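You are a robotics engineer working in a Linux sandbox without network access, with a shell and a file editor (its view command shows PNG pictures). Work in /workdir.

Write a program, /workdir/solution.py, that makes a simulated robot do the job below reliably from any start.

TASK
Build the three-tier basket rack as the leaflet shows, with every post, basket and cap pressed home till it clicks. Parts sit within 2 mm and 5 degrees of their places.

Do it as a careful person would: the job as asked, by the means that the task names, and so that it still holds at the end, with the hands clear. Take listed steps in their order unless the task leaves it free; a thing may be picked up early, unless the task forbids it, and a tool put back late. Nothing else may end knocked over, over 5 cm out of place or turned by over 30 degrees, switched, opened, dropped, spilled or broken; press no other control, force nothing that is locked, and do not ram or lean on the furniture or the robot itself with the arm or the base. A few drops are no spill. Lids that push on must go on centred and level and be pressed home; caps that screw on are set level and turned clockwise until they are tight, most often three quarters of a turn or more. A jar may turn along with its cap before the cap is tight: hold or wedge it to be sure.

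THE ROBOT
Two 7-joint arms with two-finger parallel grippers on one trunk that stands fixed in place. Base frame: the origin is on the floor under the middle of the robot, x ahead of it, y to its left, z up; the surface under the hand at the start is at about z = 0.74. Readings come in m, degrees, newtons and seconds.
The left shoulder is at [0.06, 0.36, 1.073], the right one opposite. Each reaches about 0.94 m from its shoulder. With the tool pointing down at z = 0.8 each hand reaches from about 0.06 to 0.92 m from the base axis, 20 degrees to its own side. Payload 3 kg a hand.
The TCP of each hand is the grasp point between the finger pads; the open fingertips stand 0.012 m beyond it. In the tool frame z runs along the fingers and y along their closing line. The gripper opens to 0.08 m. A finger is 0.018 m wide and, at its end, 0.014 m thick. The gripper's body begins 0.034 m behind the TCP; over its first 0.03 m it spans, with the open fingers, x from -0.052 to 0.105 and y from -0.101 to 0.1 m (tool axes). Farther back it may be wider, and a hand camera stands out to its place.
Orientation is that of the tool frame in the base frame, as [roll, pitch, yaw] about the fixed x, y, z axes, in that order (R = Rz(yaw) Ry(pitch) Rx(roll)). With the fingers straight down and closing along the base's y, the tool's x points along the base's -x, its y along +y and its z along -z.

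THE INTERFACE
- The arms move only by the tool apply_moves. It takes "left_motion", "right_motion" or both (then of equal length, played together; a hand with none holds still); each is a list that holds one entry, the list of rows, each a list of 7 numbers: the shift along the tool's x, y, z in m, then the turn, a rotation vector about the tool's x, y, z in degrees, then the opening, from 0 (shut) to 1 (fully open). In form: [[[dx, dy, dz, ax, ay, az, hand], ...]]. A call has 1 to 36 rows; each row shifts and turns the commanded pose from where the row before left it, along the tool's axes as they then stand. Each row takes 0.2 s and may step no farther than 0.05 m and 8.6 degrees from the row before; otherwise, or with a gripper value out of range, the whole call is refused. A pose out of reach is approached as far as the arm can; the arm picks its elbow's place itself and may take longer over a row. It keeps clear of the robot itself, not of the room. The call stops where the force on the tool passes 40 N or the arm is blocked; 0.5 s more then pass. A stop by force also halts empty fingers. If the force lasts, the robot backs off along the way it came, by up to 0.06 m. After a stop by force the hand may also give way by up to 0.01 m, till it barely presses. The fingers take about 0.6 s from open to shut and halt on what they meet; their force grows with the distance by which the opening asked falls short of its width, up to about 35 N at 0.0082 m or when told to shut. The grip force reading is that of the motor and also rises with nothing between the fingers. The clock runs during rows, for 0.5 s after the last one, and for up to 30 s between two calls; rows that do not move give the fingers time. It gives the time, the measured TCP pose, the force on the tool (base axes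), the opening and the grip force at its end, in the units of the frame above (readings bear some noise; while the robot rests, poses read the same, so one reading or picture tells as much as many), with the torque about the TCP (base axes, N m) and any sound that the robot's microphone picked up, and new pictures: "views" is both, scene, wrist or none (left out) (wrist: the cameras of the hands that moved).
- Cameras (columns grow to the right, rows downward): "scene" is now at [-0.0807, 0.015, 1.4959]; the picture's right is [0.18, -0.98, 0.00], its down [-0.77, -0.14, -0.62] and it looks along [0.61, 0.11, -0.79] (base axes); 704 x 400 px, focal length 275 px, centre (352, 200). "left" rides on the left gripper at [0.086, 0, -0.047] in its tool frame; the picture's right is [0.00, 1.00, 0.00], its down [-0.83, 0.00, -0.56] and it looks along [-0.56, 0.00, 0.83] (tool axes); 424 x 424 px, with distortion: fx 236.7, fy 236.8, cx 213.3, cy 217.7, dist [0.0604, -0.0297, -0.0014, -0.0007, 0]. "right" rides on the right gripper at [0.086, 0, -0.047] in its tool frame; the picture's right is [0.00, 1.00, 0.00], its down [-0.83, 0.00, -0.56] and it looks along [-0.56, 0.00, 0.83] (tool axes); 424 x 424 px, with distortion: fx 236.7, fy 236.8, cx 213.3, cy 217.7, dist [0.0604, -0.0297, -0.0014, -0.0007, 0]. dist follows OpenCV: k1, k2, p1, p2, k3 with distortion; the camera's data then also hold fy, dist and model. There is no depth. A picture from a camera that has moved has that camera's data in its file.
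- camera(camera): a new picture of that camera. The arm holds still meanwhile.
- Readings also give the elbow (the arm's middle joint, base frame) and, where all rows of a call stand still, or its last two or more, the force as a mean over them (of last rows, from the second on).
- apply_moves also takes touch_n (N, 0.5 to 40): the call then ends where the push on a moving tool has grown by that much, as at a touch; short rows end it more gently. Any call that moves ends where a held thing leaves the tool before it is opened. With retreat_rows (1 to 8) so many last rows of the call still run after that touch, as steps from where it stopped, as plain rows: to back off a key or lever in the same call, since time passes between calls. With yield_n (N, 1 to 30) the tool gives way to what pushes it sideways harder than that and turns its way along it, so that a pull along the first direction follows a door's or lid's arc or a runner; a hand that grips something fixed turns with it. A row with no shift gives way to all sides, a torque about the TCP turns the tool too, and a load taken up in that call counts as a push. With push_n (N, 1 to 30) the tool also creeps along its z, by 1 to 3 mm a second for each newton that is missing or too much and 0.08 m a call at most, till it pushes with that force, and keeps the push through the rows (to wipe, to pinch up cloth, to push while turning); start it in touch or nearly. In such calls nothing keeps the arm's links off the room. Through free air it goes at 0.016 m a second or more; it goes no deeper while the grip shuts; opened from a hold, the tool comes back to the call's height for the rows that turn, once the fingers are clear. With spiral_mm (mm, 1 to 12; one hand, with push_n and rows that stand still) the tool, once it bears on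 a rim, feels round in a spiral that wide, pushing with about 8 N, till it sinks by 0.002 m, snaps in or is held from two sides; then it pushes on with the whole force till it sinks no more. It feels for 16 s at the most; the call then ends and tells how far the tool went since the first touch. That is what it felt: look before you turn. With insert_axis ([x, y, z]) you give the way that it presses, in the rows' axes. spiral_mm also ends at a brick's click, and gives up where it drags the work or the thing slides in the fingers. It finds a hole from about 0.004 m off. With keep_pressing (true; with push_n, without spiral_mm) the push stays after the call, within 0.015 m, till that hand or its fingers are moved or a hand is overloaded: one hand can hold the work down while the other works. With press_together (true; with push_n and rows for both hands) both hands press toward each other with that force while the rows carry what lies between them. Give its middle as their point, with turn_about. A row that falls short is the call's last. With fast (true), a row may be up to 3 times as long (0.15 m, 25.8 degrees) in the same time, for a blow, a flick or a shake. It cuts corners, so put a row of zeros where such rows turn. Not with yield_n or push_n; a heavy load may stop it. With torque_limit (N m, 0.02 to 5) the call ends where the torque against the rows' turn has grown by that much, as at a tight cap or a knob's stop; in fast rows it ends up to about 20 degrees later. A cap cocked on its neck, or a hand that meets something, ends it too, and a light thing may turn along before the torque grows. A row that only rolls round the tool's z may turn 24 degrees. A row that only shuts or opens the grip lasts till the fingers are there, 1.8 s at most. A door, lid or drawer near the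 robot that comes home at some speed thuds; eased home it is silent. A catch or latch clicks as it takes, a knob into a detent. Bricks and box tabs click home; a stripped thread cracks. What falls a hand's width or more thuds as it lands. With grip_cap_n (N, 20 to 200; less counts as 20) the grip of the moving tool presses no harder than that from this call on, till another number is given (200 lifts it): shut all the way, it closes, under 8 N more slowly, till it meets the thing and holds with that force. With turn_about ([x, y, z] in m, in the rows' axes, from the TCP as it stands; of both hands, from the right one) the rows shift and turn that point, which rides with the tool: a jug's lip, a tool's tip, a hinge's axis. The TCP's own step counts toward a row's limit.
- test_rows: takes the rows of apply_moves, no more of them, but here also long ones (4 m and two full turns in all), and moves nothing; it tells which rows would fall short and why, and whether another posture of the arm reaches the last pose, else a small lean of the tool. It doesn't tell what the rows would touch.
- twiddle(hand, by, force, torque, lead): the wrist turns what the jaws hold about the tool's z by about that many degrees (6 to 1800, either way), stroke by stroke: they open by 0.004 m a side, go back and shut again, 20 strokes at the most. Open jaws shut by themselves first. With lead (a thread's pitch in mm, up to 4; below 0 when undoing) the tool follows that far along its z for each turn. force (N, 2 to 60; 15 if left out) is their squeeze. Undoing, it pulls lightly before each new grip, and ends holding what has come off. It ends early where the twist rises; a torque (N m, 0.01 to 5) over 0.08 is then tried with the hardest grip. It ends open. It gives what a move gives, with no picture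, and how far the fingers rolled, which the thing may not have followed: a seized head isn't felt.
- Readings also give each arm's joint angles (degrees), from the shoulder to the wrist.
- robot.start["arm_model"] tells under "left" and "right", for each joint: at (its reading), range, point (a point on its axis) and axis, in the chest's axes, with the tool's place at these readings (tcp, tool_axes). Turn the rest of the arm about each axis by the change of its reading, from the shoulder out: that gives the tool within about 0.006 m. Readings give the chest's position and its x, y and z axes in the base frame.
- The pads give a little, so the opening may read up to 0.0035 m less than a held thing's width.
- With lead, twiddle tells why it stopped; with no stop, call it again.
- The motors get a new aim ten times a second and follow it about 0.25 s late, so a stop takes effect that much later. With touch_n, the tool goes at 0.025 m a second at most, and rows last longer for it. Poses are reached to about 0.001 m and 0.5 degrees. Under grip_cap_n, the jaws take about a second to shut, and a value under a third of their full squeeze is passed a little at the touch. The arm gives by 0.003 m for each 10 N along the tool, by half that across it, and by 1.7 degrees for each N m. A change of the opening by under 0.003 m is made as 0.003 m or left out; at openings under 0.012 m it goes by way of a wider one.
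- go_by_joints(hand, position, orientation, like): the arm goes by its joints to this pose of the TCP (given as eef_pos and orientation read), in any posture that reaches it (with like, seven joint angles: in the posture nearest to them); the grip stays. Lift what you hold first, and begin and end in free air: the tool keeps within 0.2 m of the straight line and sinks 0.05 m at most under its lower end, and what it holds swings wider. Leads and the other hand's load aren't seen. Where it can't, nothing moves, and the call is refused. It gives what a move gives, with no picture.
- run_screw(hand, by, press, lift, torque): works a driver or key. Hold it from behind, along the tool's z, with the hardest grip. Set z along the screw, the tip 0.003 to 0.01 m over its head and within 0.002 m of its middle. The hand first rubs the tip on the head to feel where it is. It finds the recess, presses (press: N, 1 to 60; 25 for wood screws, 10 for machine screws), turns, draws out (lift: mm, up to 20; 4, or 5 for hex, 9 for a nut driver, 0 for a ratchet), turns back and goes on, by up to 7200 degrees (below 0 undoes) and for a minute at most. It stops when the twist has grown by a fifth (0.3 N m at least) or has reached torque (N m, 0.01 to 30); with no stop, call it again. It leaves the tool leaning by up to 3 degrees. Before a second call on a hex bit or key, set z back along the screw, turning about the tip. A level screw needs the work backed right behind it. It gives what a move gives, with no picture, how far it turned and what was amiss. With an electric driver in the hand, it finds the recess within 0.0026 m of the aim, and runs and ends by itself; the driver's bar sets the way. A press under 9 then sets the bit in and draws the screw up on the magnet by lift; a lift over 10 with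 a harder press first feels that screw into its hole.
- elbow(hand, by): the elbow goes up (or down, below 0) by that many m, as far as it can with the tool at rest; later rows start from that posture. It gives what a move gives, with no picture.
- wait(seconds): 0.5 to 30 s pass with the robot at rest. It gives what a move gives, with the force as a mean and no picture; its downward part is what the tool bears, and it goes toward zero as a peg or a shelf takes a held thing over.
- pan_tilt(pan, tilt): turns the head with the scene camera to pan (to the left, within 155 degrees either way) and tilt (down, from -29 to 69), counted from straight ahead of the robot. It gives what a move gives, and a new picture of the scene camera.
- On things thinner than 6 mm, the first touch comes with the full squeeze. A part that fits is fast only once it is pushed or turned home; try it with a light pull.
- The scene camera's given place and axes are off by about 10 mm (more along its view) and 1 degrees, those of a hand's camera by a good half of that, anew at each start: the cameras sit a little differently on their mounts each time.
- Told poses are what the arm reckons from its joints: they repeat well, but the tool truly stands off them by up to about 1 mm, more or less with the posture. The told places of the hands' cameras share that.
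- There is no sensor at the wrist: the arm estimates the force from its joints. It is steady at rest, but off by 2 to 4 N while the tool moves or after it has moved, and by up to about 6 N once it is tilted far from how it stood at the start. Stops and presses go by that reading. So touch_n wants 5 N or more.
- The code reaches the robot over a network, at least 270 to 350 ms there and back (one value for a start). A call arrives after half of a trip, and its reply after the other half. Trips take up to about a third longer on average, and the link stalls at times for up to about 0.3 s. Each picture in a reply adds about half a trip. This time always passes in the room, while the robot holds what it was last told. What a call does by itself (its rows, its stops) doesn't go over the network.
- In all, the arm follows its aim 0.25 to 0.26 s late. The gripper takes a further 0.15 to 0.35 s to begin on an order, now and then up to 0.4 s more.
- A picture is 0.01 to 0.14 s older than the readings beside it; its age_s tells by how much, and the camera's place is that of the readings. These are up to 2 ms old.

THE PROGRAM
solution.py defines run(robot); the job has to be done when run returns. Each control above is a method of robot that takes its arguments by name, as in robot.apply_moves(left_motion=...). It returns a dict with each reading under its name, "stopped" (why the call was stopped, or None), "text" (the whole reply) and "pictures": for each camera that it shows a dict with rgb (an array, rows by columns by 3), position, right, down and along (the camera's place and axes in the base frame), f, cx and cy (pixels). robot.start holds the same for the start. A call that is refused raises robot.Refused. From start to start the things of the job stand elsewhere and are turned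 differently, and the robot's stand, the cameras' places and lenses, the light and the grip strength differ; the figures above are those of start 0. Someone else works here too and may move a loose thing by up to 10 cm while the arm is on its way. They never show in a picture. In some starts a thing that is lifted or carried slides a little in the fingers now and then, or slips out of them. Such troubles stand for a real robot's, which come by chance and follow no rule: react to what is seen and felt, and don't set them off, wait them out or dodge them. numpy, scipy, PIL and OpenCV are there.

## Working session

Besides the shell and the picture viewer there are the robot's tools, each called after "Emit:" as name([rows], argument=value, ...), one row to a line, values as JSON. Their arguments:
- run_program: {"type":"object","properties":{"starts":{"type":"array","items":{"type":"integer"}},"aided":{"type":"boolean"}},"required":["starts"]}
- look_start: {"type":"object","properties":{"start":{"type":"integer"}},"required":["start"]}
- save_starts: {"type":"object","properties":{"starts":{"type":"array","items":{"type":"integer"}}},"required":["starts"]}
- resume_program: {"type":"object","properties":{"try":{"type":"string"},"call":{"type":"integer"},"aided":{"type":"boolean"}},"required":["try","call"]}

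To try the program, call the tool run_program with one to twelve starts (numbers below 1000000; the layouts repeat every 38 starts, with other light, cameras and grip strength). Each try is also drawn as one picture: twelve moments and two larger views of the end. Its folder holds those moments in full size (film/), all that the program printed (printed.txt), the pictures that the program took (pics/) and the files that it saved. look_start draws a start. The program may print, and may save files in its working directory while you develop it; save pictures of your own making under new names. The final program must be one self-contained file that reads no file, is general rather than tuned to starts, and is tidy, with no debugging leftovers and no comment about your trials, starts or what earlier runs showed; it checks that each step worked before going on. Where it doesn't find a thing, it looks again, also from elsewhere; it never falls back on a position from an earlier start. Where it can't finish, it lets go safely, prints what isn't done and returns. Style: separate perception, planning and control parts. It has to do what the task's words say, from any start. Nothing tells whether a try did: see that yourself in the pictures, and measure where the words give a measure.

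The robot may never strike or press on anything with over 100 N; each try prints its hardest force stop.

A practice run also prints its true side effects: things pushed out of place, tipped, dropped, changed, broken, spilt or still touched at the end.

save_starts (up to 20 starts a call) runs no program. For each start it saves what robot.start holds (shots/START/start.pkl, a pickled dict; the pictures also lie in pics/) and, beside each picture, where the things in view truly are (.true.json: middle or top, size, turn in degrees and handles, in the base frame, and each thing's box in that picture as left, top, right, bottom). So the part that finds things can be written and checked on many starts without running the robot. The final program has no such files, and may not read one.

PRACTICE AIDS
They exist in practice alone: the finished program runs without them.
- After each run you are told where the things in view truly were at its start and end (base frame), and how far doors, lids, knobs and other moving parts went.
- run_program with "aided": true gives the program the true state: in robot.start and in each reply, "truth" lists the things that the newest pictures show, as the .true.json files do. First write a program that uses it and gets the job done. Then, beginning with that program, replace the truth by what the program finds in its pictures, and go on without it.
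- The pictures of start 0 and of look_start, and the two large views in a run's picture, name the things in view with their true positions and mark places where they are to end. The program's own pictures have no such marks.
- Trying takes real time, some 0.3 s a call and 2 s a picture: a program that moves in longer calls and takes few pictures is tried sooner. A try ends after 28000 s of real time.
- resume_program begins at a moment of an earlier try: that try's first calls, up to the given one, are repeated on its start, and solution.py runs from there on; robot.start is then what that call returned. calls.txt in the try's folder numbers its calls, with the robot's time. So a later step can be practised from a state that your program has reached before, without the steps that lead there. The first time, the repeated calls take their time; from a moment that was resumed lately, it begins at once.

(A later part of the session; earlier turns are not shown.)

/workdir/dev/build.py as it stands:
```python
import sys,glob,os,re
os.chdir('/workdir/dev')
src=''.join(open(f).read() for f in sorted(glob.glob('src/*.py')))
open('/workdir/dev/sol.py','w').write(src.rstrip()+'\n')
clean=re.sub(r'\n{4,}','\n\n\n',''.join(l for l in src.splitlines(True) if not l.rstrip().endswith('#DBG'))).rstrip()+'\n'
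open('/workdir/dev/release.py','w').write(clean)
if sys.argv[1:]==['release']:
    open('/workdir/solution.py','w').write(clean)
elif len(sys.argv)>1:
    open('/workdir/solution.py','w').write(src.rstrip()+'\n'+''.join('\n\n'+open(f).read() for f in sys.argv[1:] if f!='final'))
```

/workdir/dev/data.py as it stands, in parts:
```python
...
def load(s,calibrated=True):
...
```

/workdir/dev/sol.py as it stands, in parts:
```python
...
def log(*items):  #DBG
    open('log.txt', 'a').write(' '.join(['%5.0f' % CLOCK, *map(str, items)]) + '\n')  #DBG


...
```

```bash
cd /workdir/dev; cat src/40_job.py
```

```text
# ======================================================================================
# Control: the job
# ======================================================================================

TOUCH = 6                       # newtons
RIM_DOUBT = 0.0018              # a tip this near to the height of a socket's rim rests on it
MOST_STEPS, MOST_TROUBLES = 160, 12             # the latter without a part being fitted
MOST_TROUBLES = 8  #DBG


class Builder:
    """Does the leaflet's steps in turn, and picks up from where things are after a trouble."""

    def __init__(self, robot):
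        self.world = World()
        self.arms = {name: Arm(robot, name) for name in SIDES}
        self.first_views = [View(robot.start['pictures'][name], arm) for name, arm in self.arms.items()
                            if name in robot.start['pictures']]
        self.calibrated = set()
        self.surveys = 0
        self.surveyed = False

    def build(self):
        troubles = collections.Counter()
        for _ in range(MOST_STEPS):
            left_to_do = len(self.world.left_to_do())
            if not left_to_do or troubles[left_to_do] >= MOST_TROUBLES:
                break
            try:
                self.next_step()
            except Trouble as trouble:
                print(f'Trying again: {trouble}.')
                log('TROUBLE', trouble)  #DBG
                troubles[left_to_do] += 1
                if isinstance(trouble, Missing) or troubles[left_to_do] % 2 == 0:
                    self.surveyed = False
                self.get_clear()

    def next_step(self):
        dump('state', [], world=plain(self.world), surveyed=self.surveyed, arms={n: (a.mount, plain(a.load), a.held_gap, a.aim, a.opening) for n, a in self.arms.items()})  #DBG
        arm = next((arm for arm in self.arms.values() if arm.load), None)
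        if arm and self.surveyed and ready_to_fit(self.world, arm.load):
            self.fit(arm)
        elif arm and self.surveyed and arm.load.kind == 'divider' == self.world.next_kind():
            self.hand_over(arm)
        elif arm:
            self.put_aside(arm)
        elif not self.surveyed:
            self.take_stock()
        elif self.world.unpressed:
            self.press_basket()
        else:
            self.fetch(self.world.next_kind())

    # ---- Getting about ------------------------------------------------------------------

    def travel(self, arm, goal, pivot=(0, 0, 0)):
        for other in self.arms.values():
            if other is not arm:
                self.park(other)
        self.go(arm, goal, pivot)

    @contextlib.contextmanager
    def trying(self, tool):
        """Notes a tool pose as one that has failed, if there is a trouble on the way to it."""
        try:
            yield
        except Trouble:
            self.world.failed.append(tool)
            raise

    def go(self, arm, goal, pivot=(0, 0, 0)):
        arm.move(*plan_route(self.world, arm.name, arm.aim, goal, arm.opening, arm.load, pivot), pivot=pivot)

    def park(self, arm):
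        place = parking_pose(self.world, arm.name)
        if difference(arm.aim, place)[0] > 0.02:
            self.go(arm, place)
        arm.untwist()

    def get_clear(self):
        """Raises the hands off whatever they were at."""
        for arm in self.arms.values():
            with contextlib.suppress(Trouble):
                height = min(0.08, self.world.table + 0.36 - arm.aim[2, 3])
                if height > 0.01:
                    arm.move(within_reach(arm.name, shifted(arm.aim, height * UP)), step=0.02)
                if arm.twist() > 100:
                    self.park(arm)

    def view_from(self, arm, pose, opening=0.06):
        if not arm.load:
            arm.opening = opening
        with self.trying(pose):
            self.travel(arm, nearest_free_pose(self.world, arm.name, pose, arm.opening, arm.load))
        return arm.look()

    # ---- Looking ------------------------------------------------------------------------

    def take_stock(self):
        """Finds the parts that are still to be fitted, looking closer as long as one is missing."""
        world = self.world
        self.survey()
        self.identify_spots()
        for place in hiding_places(world):
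            views = self.inspect(place) if world.missing() else None
            if views:
                world.spots = find_spots(views, world)
                dump('nook', views, world=plain(world))  #DBG
                self.identify_spots()
        log('stock', {k: len(world.parts(k)) for k in POINTS})  #DBG
        self.surveyed = True

    def identify_spots(self):
        """Looks closely at each spot while parts are missing, and at puzzling ones again from other sides."""
        world = self.world
        for spot in 2 * world.spots:
            views = self.inspect(spot) if world.missing() and not world.known_at(spot + 0.01 * UP) else None
            part = views and sight_spot(world, views, spot)
            if views: dump('spot', views, world=plain(world), spot=spot, result=plain(part)); log('   spot', spot.round(3), part and (part.kind, fmt(part.pose)))  #DBG
            if part:
                world.loose.append(part)
                world.spots = [other for other in world.spots if other is not spot]
            elif views:
                world.failed += [view.tool for view in views]
        world.spots = []

    def find_again(self, point):
        """Sees how a part has come to rest that was left at this point."""
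        self.world.spots = [self.world.on_ground(point)]
        self.identify_spots()

    def inspect(self, spot):
        """Two views of a spot from close by, or None if the hands cannot get near."""
        plan = plan_inspection(self.world, spot)
        views = plan and [self.view_from(self.arms[plan[0]], pose) for pose in plan[1]]
        if views:
            refine_baskets(self.world, views, spot)
        return views

    def survey(self):
        """Looks over the whole table from above; at first, also calibrates the cameras."""
        world, views, self.first_views = self.world, self.first_views, []
        self.surveys += 1
        if not world.boards:
            views += [self.view_from(arm, opening_view(world, arm.name, self.surveys), FULL_GAP)
                      for arm in self.arms.values()]
        area = work_area(world, views)
        if area is None:
            raise Missing('the baskets were not found')
        for arm in self.arms.values():
            views += [self.view_from(arm, pose, FULL_GAP) for pose in survey_views(world, arm.name, area, self.surveys)]
            if arm.name not in self.calibrated:
                self.calibrate(arm, rough_basket(views, 'blue', world.table))
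        for view in views:
            view.update()
        read_table(views, world)
        log('survey', {k: len(world.parts(k)) for k in POINTS}, 'table', round(world.table, 4), 'edge', world.front_edge)  #DBG
        dump('survey', views, world=plain(world))  #DBG
        if not world.boards:
            raise Missing('the boards with the parts were not found')

    def calibrate(self, arm, guess):
        """Finds how the hand camera really sits, from views of the blue basket's floor."""
        if guess is None:
            raise Missing('the blue basket was not found')
        sightings = []
        for pose in calibration_views(arm.name, guess):
            arm.opening = FULL_GAP
            arm.move(pose) if sightings else self.travel(arm, pose)
            sighting = search_basket(arm.look(), 'blue', guess)
            if sighting:
                sightings.append(sighting)
                guess = level_frame((*sighting.pose[:2, 3], guess[2, 3]), yaw_of(sighting.pose))
        if len(sightings) < 4:
            raise Missing('the blue basket was not seen well enough')
        mount, pose, miss = solve_mount(sightings, self.world.table + FOOT_HEIGHT, 0.003 if self.calibrated else 0.01)
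        log('calibrated', arm.name, len(sightings), round(miss, 2), mount.round(4), fmt(pose))  #DBG
        if miss > 1.5:
            raise Missing('the blue basket moved while it was looked at')
        share = 0.5 if self.calibrated else 1.0
        self.world.table += share * (pose[2, 3] - FOOT_HEIGHT - self.world.table)
        arm.mount = mount
        self.calibrated.add(arm.name)

    def locate(self, part, view):
        """Renews a loose part's pose from a view close to it. One that is found there time and again is believed."""
        pose = sight_loose(part, view)
        dump('locate', [view], part=plain(part), result=pose)  #DBG
        log('   locate', part.kind, fmt(part.pose), '->', pose is not None and fmt(pose))  #DBG
        if pose is None and self.world.times_doubted(part) < 2:
            self.world.doubted.append(Part(part.kind, part.pose))
            raise Missing(f'the {name_of(part.kind)} is not where it was')
        part.pose, part.inspected = part.pose if pose is None else pose, True
        if self.world.in_rack(part):
            self.world.put(part)

    def locate_rack(self, view, as_seen=False):
        """Renews the rack's pose. False if it has moved, or the hand had to go and look for it."""
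        world, arm = self.world, view.arm
        before, pose = world.rack, sight_rack(world, view)
        dump('rack', [view], before=before, tiers=self.world.tiers, result=pose)  #DBG
        seen_at_once = pose is not None
        for overview in rack_overviews(world, arm.aim):
            if pose is None:
                log('   rack not seen')  #DBG
                view = self.view_from(arm, overview)
                pose = sight_rack(world, view.past(arm.load))
        if pose is None:
            raise Trouble('the rack was not seen')
        world.rack = pose if as_seen else at_known_height(view, pose, world.floor_height())
        log('   rack', fmt(pose))  #DBG
        distance, angle = difference(before, world.rack)
        return seen_at_once and distance < 0.015 and angle < 8

    def locate_load(self, arm, view):
        pose = sight_load(view, arm.load)
        dump('load', [view], part=plain(arm.load), result=pose)  #DBG
        if pose is None:
            log('   load not seen')  #DBG
        else:
            arm.load.pose = pose

    # ---- Picking up and putting down ----------------------------------------------------

    def fetch(self, kind):
        """Gets the next part into a hand, or first one that is in the way."""
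        world = self.world
        if kind == 'blue':
            world.site = world.rack = plan_rack_place(world)
            log('site', fmt(world.rack))  #DBG
        self.shift_basket(plan_rack_return(world))
        part = choose_part(world, kind)
        if part is None:
            world.doubted.clear()
            raise Missing(f'no {name_of(kind)} was found')
        if part.kind == 'divider' and tilt_of(part.pose) > 50 and self.drag(part, plan_drag(world, part)):
            return
        for _ in range(2):
            if not self.shift_basket(plan_room(world, part)):
                break
        if part.kind in SPIGOTS and self.drag(part, plan_drag(world, part)):
            return
        arm, purpose = self.pick_up(part, plan_grasp)
        if purpose == 'hand over':
            arm = self.hand_over(arm)
        if purpose == 'set down' or (purpose, part.kind) == ('hand over', 'cap'):
            self.put_aside(arm)

    def shift_basket(self, plan):
        """Moves a loose basket or the whole rack over the table, if that is the plan. True if so."""
        if plan:
            basket, shift = plan
            log('shift', basket.kind, shift)  #DBG
            arm, _ = self.pick_up(basket, lambda world, part: plan_shift(world, part, [shift]))
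            arm.move(shifted(arm.aim, shift), step=0.02)
            arm.push_down(SHIFT_HEIGHT + 0.012, TOUCH, step=0.002)
            self.world.put(arm.release())
            arm.move(arm.aim @ frame((0, 0, -0.06)), step=0.02)
        return bool(plan)

    def drag(self, part, plan):
        """Slides a part along under the shut fingers, if that is the plan. True if so."""
        if plan:
            name, tool, shift = plan
            log('drag', part.kind, fmt(part.pose), name, shift)  #DBG
            arm = self.arms[name]
            self.world.failed.append(tool)
            self.locate(part, self.view_from(arm, shifted(tool, HOVER * UP), 0.0))
            arm.move(shifted(tool, 0.012 * UP))
            arm.push_down(0.022, TOUCH, step=0.002)
            arm.wipe(shift, 8 if part.kind == 'divider' else TOUCH)
            log('   wiped', fmt(arm.pose), arm.force)  #DBG
            arm.rise(0.05)
            self.world.take(part)
            self.find_again(part.middle + shift)
        return bool(plan)

    def pick_up(self, part, planner):
        """Takes a part by the planner's grasp. Returns the arm, and what its hold is good for."""
        world = self.world
        log('pick', part.kind, fmt(part.pose))  #DBG
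        if part.kind == 'divider' and not part.inspected:
            name, pose = facing_view(part)
            self.locate(part, self.view_from(self.arms[name], pose))
        for attempt in range(4):
            planned = planner(world, part)
            if planned is None:
                world.doubted.append(part)
                raise Missing(f'the {name_of(part.kind)} cannot be grasped')
            arm = self.arms[planned.arm]
            log('   grasp', planned.arm, planned.purpose, round(planned.cost, 2), tool_angles(planned.tool).round(), round(reach_margin(planned.arm, planned.tool), 3))  #DBG
            with self.trying(planned.tool):
                self.locate(part, self.view_from(arm, planned.tool @ frame((0, 0, -HOVER)), planned.opening))
                grasp = follow_grasp(world, part, planned)
                if grasp and self.reach_for(arm, part, grasp, seen_twice=attempt > 0):
                    break
        else:
            raise Missing(f'the {name_of(part.kind)} does not stay in place')
        if not arm.grip(part, grasp.width):
            world.failed.append(grasp.tool)
            arm.set_opening(grasp.opening)
            raise Missing(f'the fingers missed the {name_of(part.kind)}')
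        world.take(part)
        arm.load.pose = between_the_pads(arm.load)
        arm.move(*plan_lift(world, arm.name, arm.aim, arm.load), step=0.01)
        return arm, grasp.purpose

    def reach_for(self, arm, part, grasp, seen_twice):
        """Puts the open fingers round a part. False, with the hand drawn back, if that failed."""
        before = part.pose
        arm.move(grasp.tool @ frame((0, 0, -0.036)))
        if arm.feel(grasp.tool @ frame(grasp.overshoot * UP), 8, step=0.004):
            log('   touched at', fmt(inverse(grasp.tool) @ arm.pose))  #DBG
        arrived = difference(arm.pose, grasp.tool)[0] < 0.004 + grasp.overshoot
        if not arrived:
            self.world.failed.append(grasp.tool)
        elif part.kind in COLOURS:
            try:
                self.locate(part, arm.look())
                arrived = is_near(before, part.pose, 0.006, 4)
            except Missing:
                arrived = seen_twice
        if not arrived:
            arm.move(grasp.tool @ frame((0, 0, -HOVER)))
        return arrived

    def hand_over(self, giver):
        """Turns a part round by passing it to the other hand."""
        taker = next(arm for arm in self.arms.values() if arm is not giver)
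        kind = giver.load.kind
        log('hand over')  #DBG
        offer, take = plan_hand_over(self.world, giver.name, taker.name, giver.load)
        self.travel(giver, offer)
        self.locate_load(giver, giver.look())
        offer, take = plan_hand_over(self.world, giver.name, taker.name, giver.load)
        giver.move(offer)
        taker.opening = opening = WIDTHS[kind] + 0.023
        self.go(taker, within_reach(taker.name, take @ frame((0, 0, -0.12))))
        taker.move(take @ frame((0, 0, -0.035)))
        taker.feel(take, 8, step=0.004)
        held = taker.grip(Part(kind, giver.pose @ giver.load.pose), WIDTHS[kind])
        if held:
            taker.load.pose, taker.taken_at = between_the_pads(taker.load), None
            giver.release()
        else:
            taker.set_opening(opening)
        for arm in (giver, taker) if held else (taker,):
            arm.move(within_reach(arm.name, arm.aim @ frame((0, 0, -0.12)), arm.aim))
        if not held:
            raise Trouble(f'the other hand missed the {name_of(kind)}')
        return taker

    def put_aside(self, arm):
        """Stands a held post or cap on a clear spot. Other parts go back where they were, if this hand took them."""
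        tool = None
        if arm.load.kind in SPIGOTS or arm.taken_at is None:
            self.locate_load(arm, arm.look())
            tool = plan_setting_down(self.world, arm.name, arm.load)
        if tool is None and arm.taken_at is None:
            raise Trouble(f'there is no room to put the {name_of(arm.load.kind)} down')
        if tool is None:
            tool = arm.taken_at
            self.world.failed.append(tool)
        log('put aside', arm.name, fmt(tool @ arm.load.pose), tool_angles(tool).round())  #DBG
        with self.trying(tool):
            part = self.set_down(arm, tool)
        may_topple = tilt_of(part.pose) > 4 if part.kind == 'cap' else part.kind == 'divider' and tool is not arm.taken_at
        if may_topple:
            self.find_again(part.middle)
        else:
            self.world.put(part)

    def set_down(self, arm, tool):
        """Lowers the load till it stands, allowing for a slide in the fingers, and lets go."""
        self.travel(arm, shifted(tool, 0.022 * UP))
        arm.push_down(0.028, TOUCH, step=0.002)
        log('   down at', fmt(inverse(tool) @ arm.pose))  #DBG
        if arm.pose[2, 3] > tool[2, 3] + 0.016 and tool is not arm.taken_at:
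            raise Missing(f'something lies where the {name_of(arm.load.kind)} was to stand')
        part = arm.release()
        part.pose = shifted(part.pose, (tool[2, 3] - arm.pose[2, 3]) * UP)
        arm.move(arm.aim @ frame((0, 0, -0.04)), step=0.02)
        return part

    # ---- Fitting ------------------------------------------------------------------------

    def fit(self, arm):
        kind = arm.load.kind
        log('fit', kind, arm.name)  #DBG
        if kind == 'blue':
            self.lay_base(arm)
        elif kind in COLOURS:
            self.stack_basket(arm)
        elif kind == 'divider':
            self.slot_divider(arm)
        else:
            self.plug_in(arm)

    def lay_base(self, arm):
        world = self.world
        self.locate_load(arm, arm.look())
        basket = self.set_down(arm, basket_placing(arm.name, arm.load.pose, world.rack)[0])
        world.add_tier(basket)
        arm.rise(0.04)
        self.locate_rack(arm.look())

    def hover_over(self, arm, place, height):
        """Brings the held part over its place, and measures both in one picture."""
        for _ in range(3):
            cost, home = plan_fitting(self.world, arm.name, arm.load.kind, arm.load.pose, place)
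            if not np.isfinite(cost):
                break
            view = self.view_from(arm, shifted(home, height * UP))
            self.locate_load(arm, view)
            if self.locate_rack(view.past(arm.load)):
                return refit(self.world, arm.load, place, home)
        raise Trouble(f'the place of the {name_of(arm.load.kind)} is out of reach')

    def plug_in(self, arm):
        """Puts the held post or cap into a socket and presses it home."""
        world, kind = self.world, arm.load.kind
        cost, socket = best_place(world, arm.name, kind, arm.load.pose)
        if not np.isfinite(cost):
            return self.put_aside(arm)
        misses = []
        for _ in range(4):
            home = self.hover_over(arm, socket, 0.04 if kind == 'post' else 0.085)
            over_rim = self.feel_for_socket(arm, home, misses)
            if -0.013 < over_rim < -RIM_DOUBT and arm.press_till_click(0.02, (20, 30)):
                arm.release()
                world.filled.append(socket)
                return arm.rise(0.04)
            if over_rim > -0.005:
                arm.load.pose = shifted(arm.load.pose, over_rim * UP)       # it hangs deeper than was thought
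            arm.rise(0.02)
        self.put_aside(arm)
        raise Trouble(f'the {kind} does not go into its socket')

    def feel_for_socket(self, arm, home, misses):
        """Tries spot after spot while the tip meets the rim. Gives its last height over the rim.

        The tool poses at which it met the rim are added to `misses`.
        """
        def tip_from_home(tool):
            return ((tool - home) @ arm.load.pose)[:3, 3]

        rim = ON_THE_RIM[arm.load.kind]
        for start in (0.006, *[0.003] * 6):
            offset = likeliest_offset([tip_from_home(tool)[:2] for tool in misses])
            arm.approach(shifted(home, offset + (rim + start) * UP))
            arm.feel(at_height(arm.aim, home[2, 3] - 0.004), TOUCH, step=0.002)
            log('   poke', fmt(inverse(home @ arm.load.pose) @ arm.pose @ arm.load.pose), arm.force)  #DBG
            over_rim = tip_from_home(arm.pose)[2] - rim
            if abs(over_rim) > RIM_DOUBT:
                break
            misses.append(arm.pose)
        return over_rim

    def stack_basket(self, arm):
        """Sets the held basket onto the four posts."""
        for _ in range(4):
            home = self.hover_with_basket(arm)
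            if self.feel_for_posts(arm, home):
                self.world.add_tier(arm.release())
                self.world.unpressed = True
                return arm.move(arm.aim @ frame((0, 0, -0.05)), step=0.02)
            arm.move(at_height(arm.aim, home[2, 3] + PEEK_HEIGHT))
        raise Trouble(f'the {name_of(arm.load.kind)} does not go onto the posts')

    def hover_with_basket(self, arm):
        """Measures the held basket and the one below in one picture; gives the tool's pose at home."""
        world = self.world
        for _ in range(3):
            home, _ = basket_placing(arm.name, arm.load.pose, world.next_tier())
            view = self.view_from(arm, peeking_pose(home, arm.load))
            log('   peek', round(transform(arm.aim, arm.load.middle)[0] - world.front_edge, 3), round(reach_margin(arm.name, peeking_pose(home, arm.load)), 3), round(clearance(arm.name, arm.aim, .02, world.scenery, arm.load), 3), (transform(arm.aim, arm.load.middle) - world.rack[:3, 3]).round(3))  #DBG
            self.locate_load(arm, view)
            log('   held', fmt(arm.load.pose))  #DBG
            if self.locate_rack(view.past(arm.load), as_seen=True):
                home, _ = basket_placing(arm.name, arm.load.pose, world.next_tier())
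                if reach_margin(arm.name, shifted(home, PEEK_HEIGHT * UP)) < -0.008:
                    raise Missing('the rack has moved out of reach')
                arm.move(shifted(home, PEEK_HEIGHT * UP))
                return home
        raise Trouble('the rack does not stay in place')

    def feel_for_posts(self, arm, home):
        """Lowers the held basket, and rubs it round if it sits on the posts. True once they are in."""
        arm.approach(shifted(home, 0.0145 * UP))
        for radius, turn in ((0, 0), (0.0018, 0), (0.0028, 0), (0.0018, 1.2), (0.003, 2)):
            if radius:
                arm.wiggle(radius, turn, (-0.001, -0.001))
            arm.feel(at_height(arm.aim, home[2, 3] - 0.004), TOUCH, step=0.002)
            log('   poke', fmt(inverse(home @ arm.load.pose) @ arm.pose @ arm.load.pose), arm.force)  #DBG
            if arm.pose[2, 3] < home[2, 3] + 0.0065:
                return True
        arm.wiggle(0.0015, 1, (0.002, 0.02))
        return False

    def press_basket(self):
        """Presses the top basket home in the middle of its floor, with shut fingers."""
        world = self.world
        nearest_first = sorted(SIDES, key=lambda name: abs(self.arms[name].aim[1, 3]))
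        for _ in range(3):
            name, tool = plan_pressing(world, nearest_first)
            if self.locate_rack(self.view_from(self.arms[name], shifted(tool, 0.11 * UP), 0.0)):
                break
        arm, tool = self.arms[name], plan_pressing(world, [name])[1]
        self.travel(arm, shifted(tool, 0.11 * UP))
        arm.move(shifted(tool, 0.016 * UP))
        clicked = arm.press_till_click(0.045, (24, 32))
        arm.rise(0.1, step=0.04)
        world.unpressed = False
        if not clicked:
            world.give_up_tier()
            raise Trouble(f'the {name_of(COLOURS[world.tiers])} did not click')

    def slot_divider(self, arm):
        """Slides the held divider down its slots, trying it a little to either end if it sticks."""
        world = self.world
        cost, slot = best_place(world, arm.name, 'divider', arm.load.pose)
        if not np.isfinite(cost):
            return self.put_aside(arm)
        for along in (0, 0.002, -0.002, 0, 0.004, -0.004):
            home = self.hover_over(arm, slot, 0.075) @ frame((along, 0, 0))
            arm.approach(shifted(home, 0.046 * UP))
            if not arm.feel(at_height(arm.aim, home[2, 3] + 0.031), TOUCH, step=0.002):
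                arm.rock_down(home[2, 3] + 0.009, TOUCH)
                arm.feel(at_height(arm.aim, home[2, 3] - 0.004), TOUCH)
            log('   poke', fmt(inverse(home @ arm.load.pose) @ arm.pose @ arm.load.pose), arm.force)  #DBG
            if arm.pose[2, 3] < home[2, 3] + 0.014 and self.between_ribs(arm, slot) and self.seat_divider(arm, slot):
                world.slotted.append(slot)
                return arm.rise(0.06)
            arm.rise(0.006, step=0.002)
            arm.wait(5)                                 # a divider that is wedged works itself loose
            arm.move(at_height(arm.aim, home[2, 3] + 0.06), step=0.004)
        raise Trouble('the divider does not go into its slots')

    def between_ribs(self, arm, slot):
        """Whether a picture shows both ends of the held divider in their slots."""
        view = arm.look()
        self.locate_load(arm, view)
        rack = sight_rack(self.world, view.past(arm.load), CLOSE_FAITH)
        if rack is not None:
            self.world.rack = at_known_height(view, rack, self.world.floor_height())
        log('   in slot', fmt(inverse(self.world.seat('divider', slot)) @ arm.pose @ arm.load.pose))  #DBG
        return off_slot(self.world, slot, arm.pose @ arm.load.pose) < 0.0022

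    def seat_divider(self, arm, slot):
        """Lets go of the divider and presses on its tab. Takes it again if the tab stands too high."""
        seat = self.world.seat('divider', slot)
        tool = at_height(arm.aim, seat[2, 3] + DIVIDER_GRIP)
        divider = arm.release()
        arm.move(shifted(tool, 0.042 * UP), step=0.02)
        arm.set_opening(0.0)
        arm.move(arm.aim @ frame((0, 0.006, 0)))
        arm.push_down(0.026, 10)
        excess = arm.pose[2, 3] - FINGERTIP - DIVIDER_HEIGHT - seat[2, 3]
        log('   tab', round(excess * 1e3, 1))  #DBG
        if abs(excess) < 0.002:
            return True
        if excess < 0:
            arm.rise(0.06)
            raise Missing('the divider is not in its slots')
        arm.rise(0.01)
        arm.set_opening(0.022)
        arm.move(at_height(tool, arm.aim[2, 3]))
        arm.feel(shifted(tool, excess * UP), 8, step=0.004)
        if not arm.grip(Part('divider', at_height(divider.pose, seat[2, 3] + excess)), WIDTHS['divider']):
            arm.set_opening(0.022)
            raise Missing('the fingers missed the divider')
        return False

    def finish(self):
        """Lets go of anything that is still held, and takes the hands away."""
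        for arm in self.arms.values():
            with contextlib.suppress(Trouble):
                if arm.load:
                    self.put_aside(arm)
            with contextlib.suppress(Trouble):
                if arm.load:
                    arm.push_down(arm.aim[2, 3] - self.world.table - FINGERTIP, TOUCH, step=0.005)
                    arm.release()
                    arm.rise(0.1)
            with contextlib.suppress(Trouble):
                self.park(arm)


def run(robot):
    builder = Builder(robot)
    global BUILDER; BUILDER = builder  #DBG
    try:
        builder.build()
    except robot.Refused as refusal:
        print(f'The robot refused a call: {refusal}')
    builder.finish()
    left_to_do = builder.world.left_to_do()
    print('Not done: ' + ', '.join(left_to_do) + '.' if left_to_do else 'The rack is built.')
```

```bash
cd /workdir/dev; ps aux | grep -c "dry.py"; cat /tmp/dry.out; cat lint.py | head -60
```

```text
5
0 left 0 sim 607 aside 1 ho 2 raised 0 rim 1 room 0.004 left t=168 pink | reach -0.063 right t=437 cap []
1 left 0 sim 563 aside 0 ho 0 raised 0 rim 0 room -0.005 left t=177 pink | reach -0.008 left t=179 pink []
2 left 0 sim 555 aside 0 ho 0 raised 0 rim 0  []
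3 left 0 sim 574 aside 1 ho 0 raised 0 rim 1  []
4 left 0 sim 681 aside 4 ho 0 raised 0 rim 0 reach 0.004 right t=633 divider []
5 left 0 sim 570 aside 0 ho 0 raised 0 rim 0  []
import ast,re,collections,builtins,symtable
s=open('/workdir/dev/release.py').read(); t=ast.parse(s); words=collections.Counter(re.findall(r'[A-Za-z_]\w*',re.sub(r'""".*?"""|#.*?\n','',s,flags=re.S)))
defs=set()
for n in ast.walk(t):
    if isinstance(n,(ast.FunctionDef,ast.ClassDef)): defs.add(n.name)
    if isinstance(n,ast.Name) and isinstance(n.ctx,ast.Store): defs.add(n.id)
    if isinstance(n,ast.Attribute) and isinstance(n.ctx,ast.Store): defs.add(n.attr)
    if isinstance(n,ast.alias): defs.add(n.asname or n.name)
print('unused',[d for d in defs if words[d]<2 and d not in('run','__init__','_')])
top=symtable.symtable(s,'x','exec'); g={x.get_name() for x in top.get_symbols() if x.is_assigned() or x.is_imported() or x.is_namespace()}
def walk(tb):
    for x in tb.get_symbols():
        if x.is_global() and x.get_name() not in g and not hasattr(builtins,x.get_name()): print('undefined',x.get_name(),tb.get_name())
    for c in tb.get_children(): walk(c)
walk(top)
for f in ast.walk(t):
    if isinstance(f,ast.FunctionDef):
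        loads={n.id for n in ast.walk(f) if isinstance(n,ast.Name) and isinstance(n.ctx,ast.Load)}
        st={n.id for n in ast.walk(f) if isinstance(n,ast.Name) and isinstance(n.ctx,ast.Store)}|{a.arg for a in f.args.args}
        u=st-loads-{'_','self'}
        if u: print('unused local',f.name,u)
L=s.splitlines(); print(len(L),'lines;',sum(len(l)>120 for l in L),'over 120; max',max(map(len,L)))
```

```bash
cd /workdir/dev; ./pe <<'EOF'
sub('40_job.py',"""        if pose is None:
            log('   load not seen')  #DBG
        else:
            arm.load.pose = pose
""","""        if pose is None: log('   load not seen')  #DBG
        if pose is not None:
            arm.load.pose = pose
""",1)
EOF
python3 build.py; python3 lint.py; awk 'length>120 {print FILENAME":"FNR": "length}' src/*.py | wc -l; grep -n "DBG" src/*.py | grep -v "log(\|dump(" 
```

```text
41
src/00_head.py:71:CLOCK = 0  #DBG
src/00_head.py:72:import pickle; PICTURES = itertools.count()  #DBG
src/00_head.py:73:def plain(x): return [plain(i) for i in x] if isinstance(x, list) else (type(x).__name__, {k: plain(v) for k, v in vars(x).items()}) if hasattr(x, '__dataclass_fields__') else x  #DBG
src/00_head.py:78:    open('log.txt', 'a').write(' '.join(['%5.0f' % CLOCK, *map(str, items)]) + '\n')  #DBG
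src/00_head.py:81:def fmt(pose):  #DBG
src/00_head.py:82:    a = Rotation.from_matrix(pose[:3, :3]).as_euler('xyz', degrees=True)  #DBG
src/00_head.py:83:    return '(%.1f %.1f %.1f | %.1f %.1f %.1f)' % (*(pose[:3, 3] * 1e3), *a)  #DBG
src/10_view.py:37:        self.number = next(PICTURES)  #DBG
src/11_basket.py:148:    global CHOICES; CHOICES = choices  #DBG
src/12_parts.py:174:    global FITS; FITS = fits  #DBG
src/30_arm.py:38:        global CLOCK; CLOCK = reply['clock']  #DBG
src/30_arm.py:39:        self.force = reply[self.name + '_ft_force']  #DBG
src/30_arm.py:42:        extra = [l for l in reply['text'].split('\n') if l and not l.startswith(('clock', 'left', 'right', 'chest', 'head', 'stopped', 'heard', 'truth'))]  #DBG
src/40_job.py:8:MOST_TROUBLES = 8  #DBG
src/40_job.py:591:    global BUILDER; BUILDER = builder  #DBGTraceback (most recent call last):
  File "/workdir/dev/lint.py", line 2, in <module>
    s=open('/workdir/dev/release.py').read(); t=ast.parse(s); words=collections.Counter(re.findall(r'[A-Za-z_]\w*',re.sub(r'""".*?"""|#.*?\n','',s,flags=re.S)))
                                                ~~~~~~~~~^^^
    return compile(source, filename, mode, flags,
                   _feature_version=feature_version, optimize=optimize)
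  File "<unknown>", line 2682
    arrived = difference(arm.pose, grasp.tool)[0] < 0.004 + grasp.overshoot
    ^^^^^^^
IndentationError: expected an indented block after 'if' statement on line 2681
```

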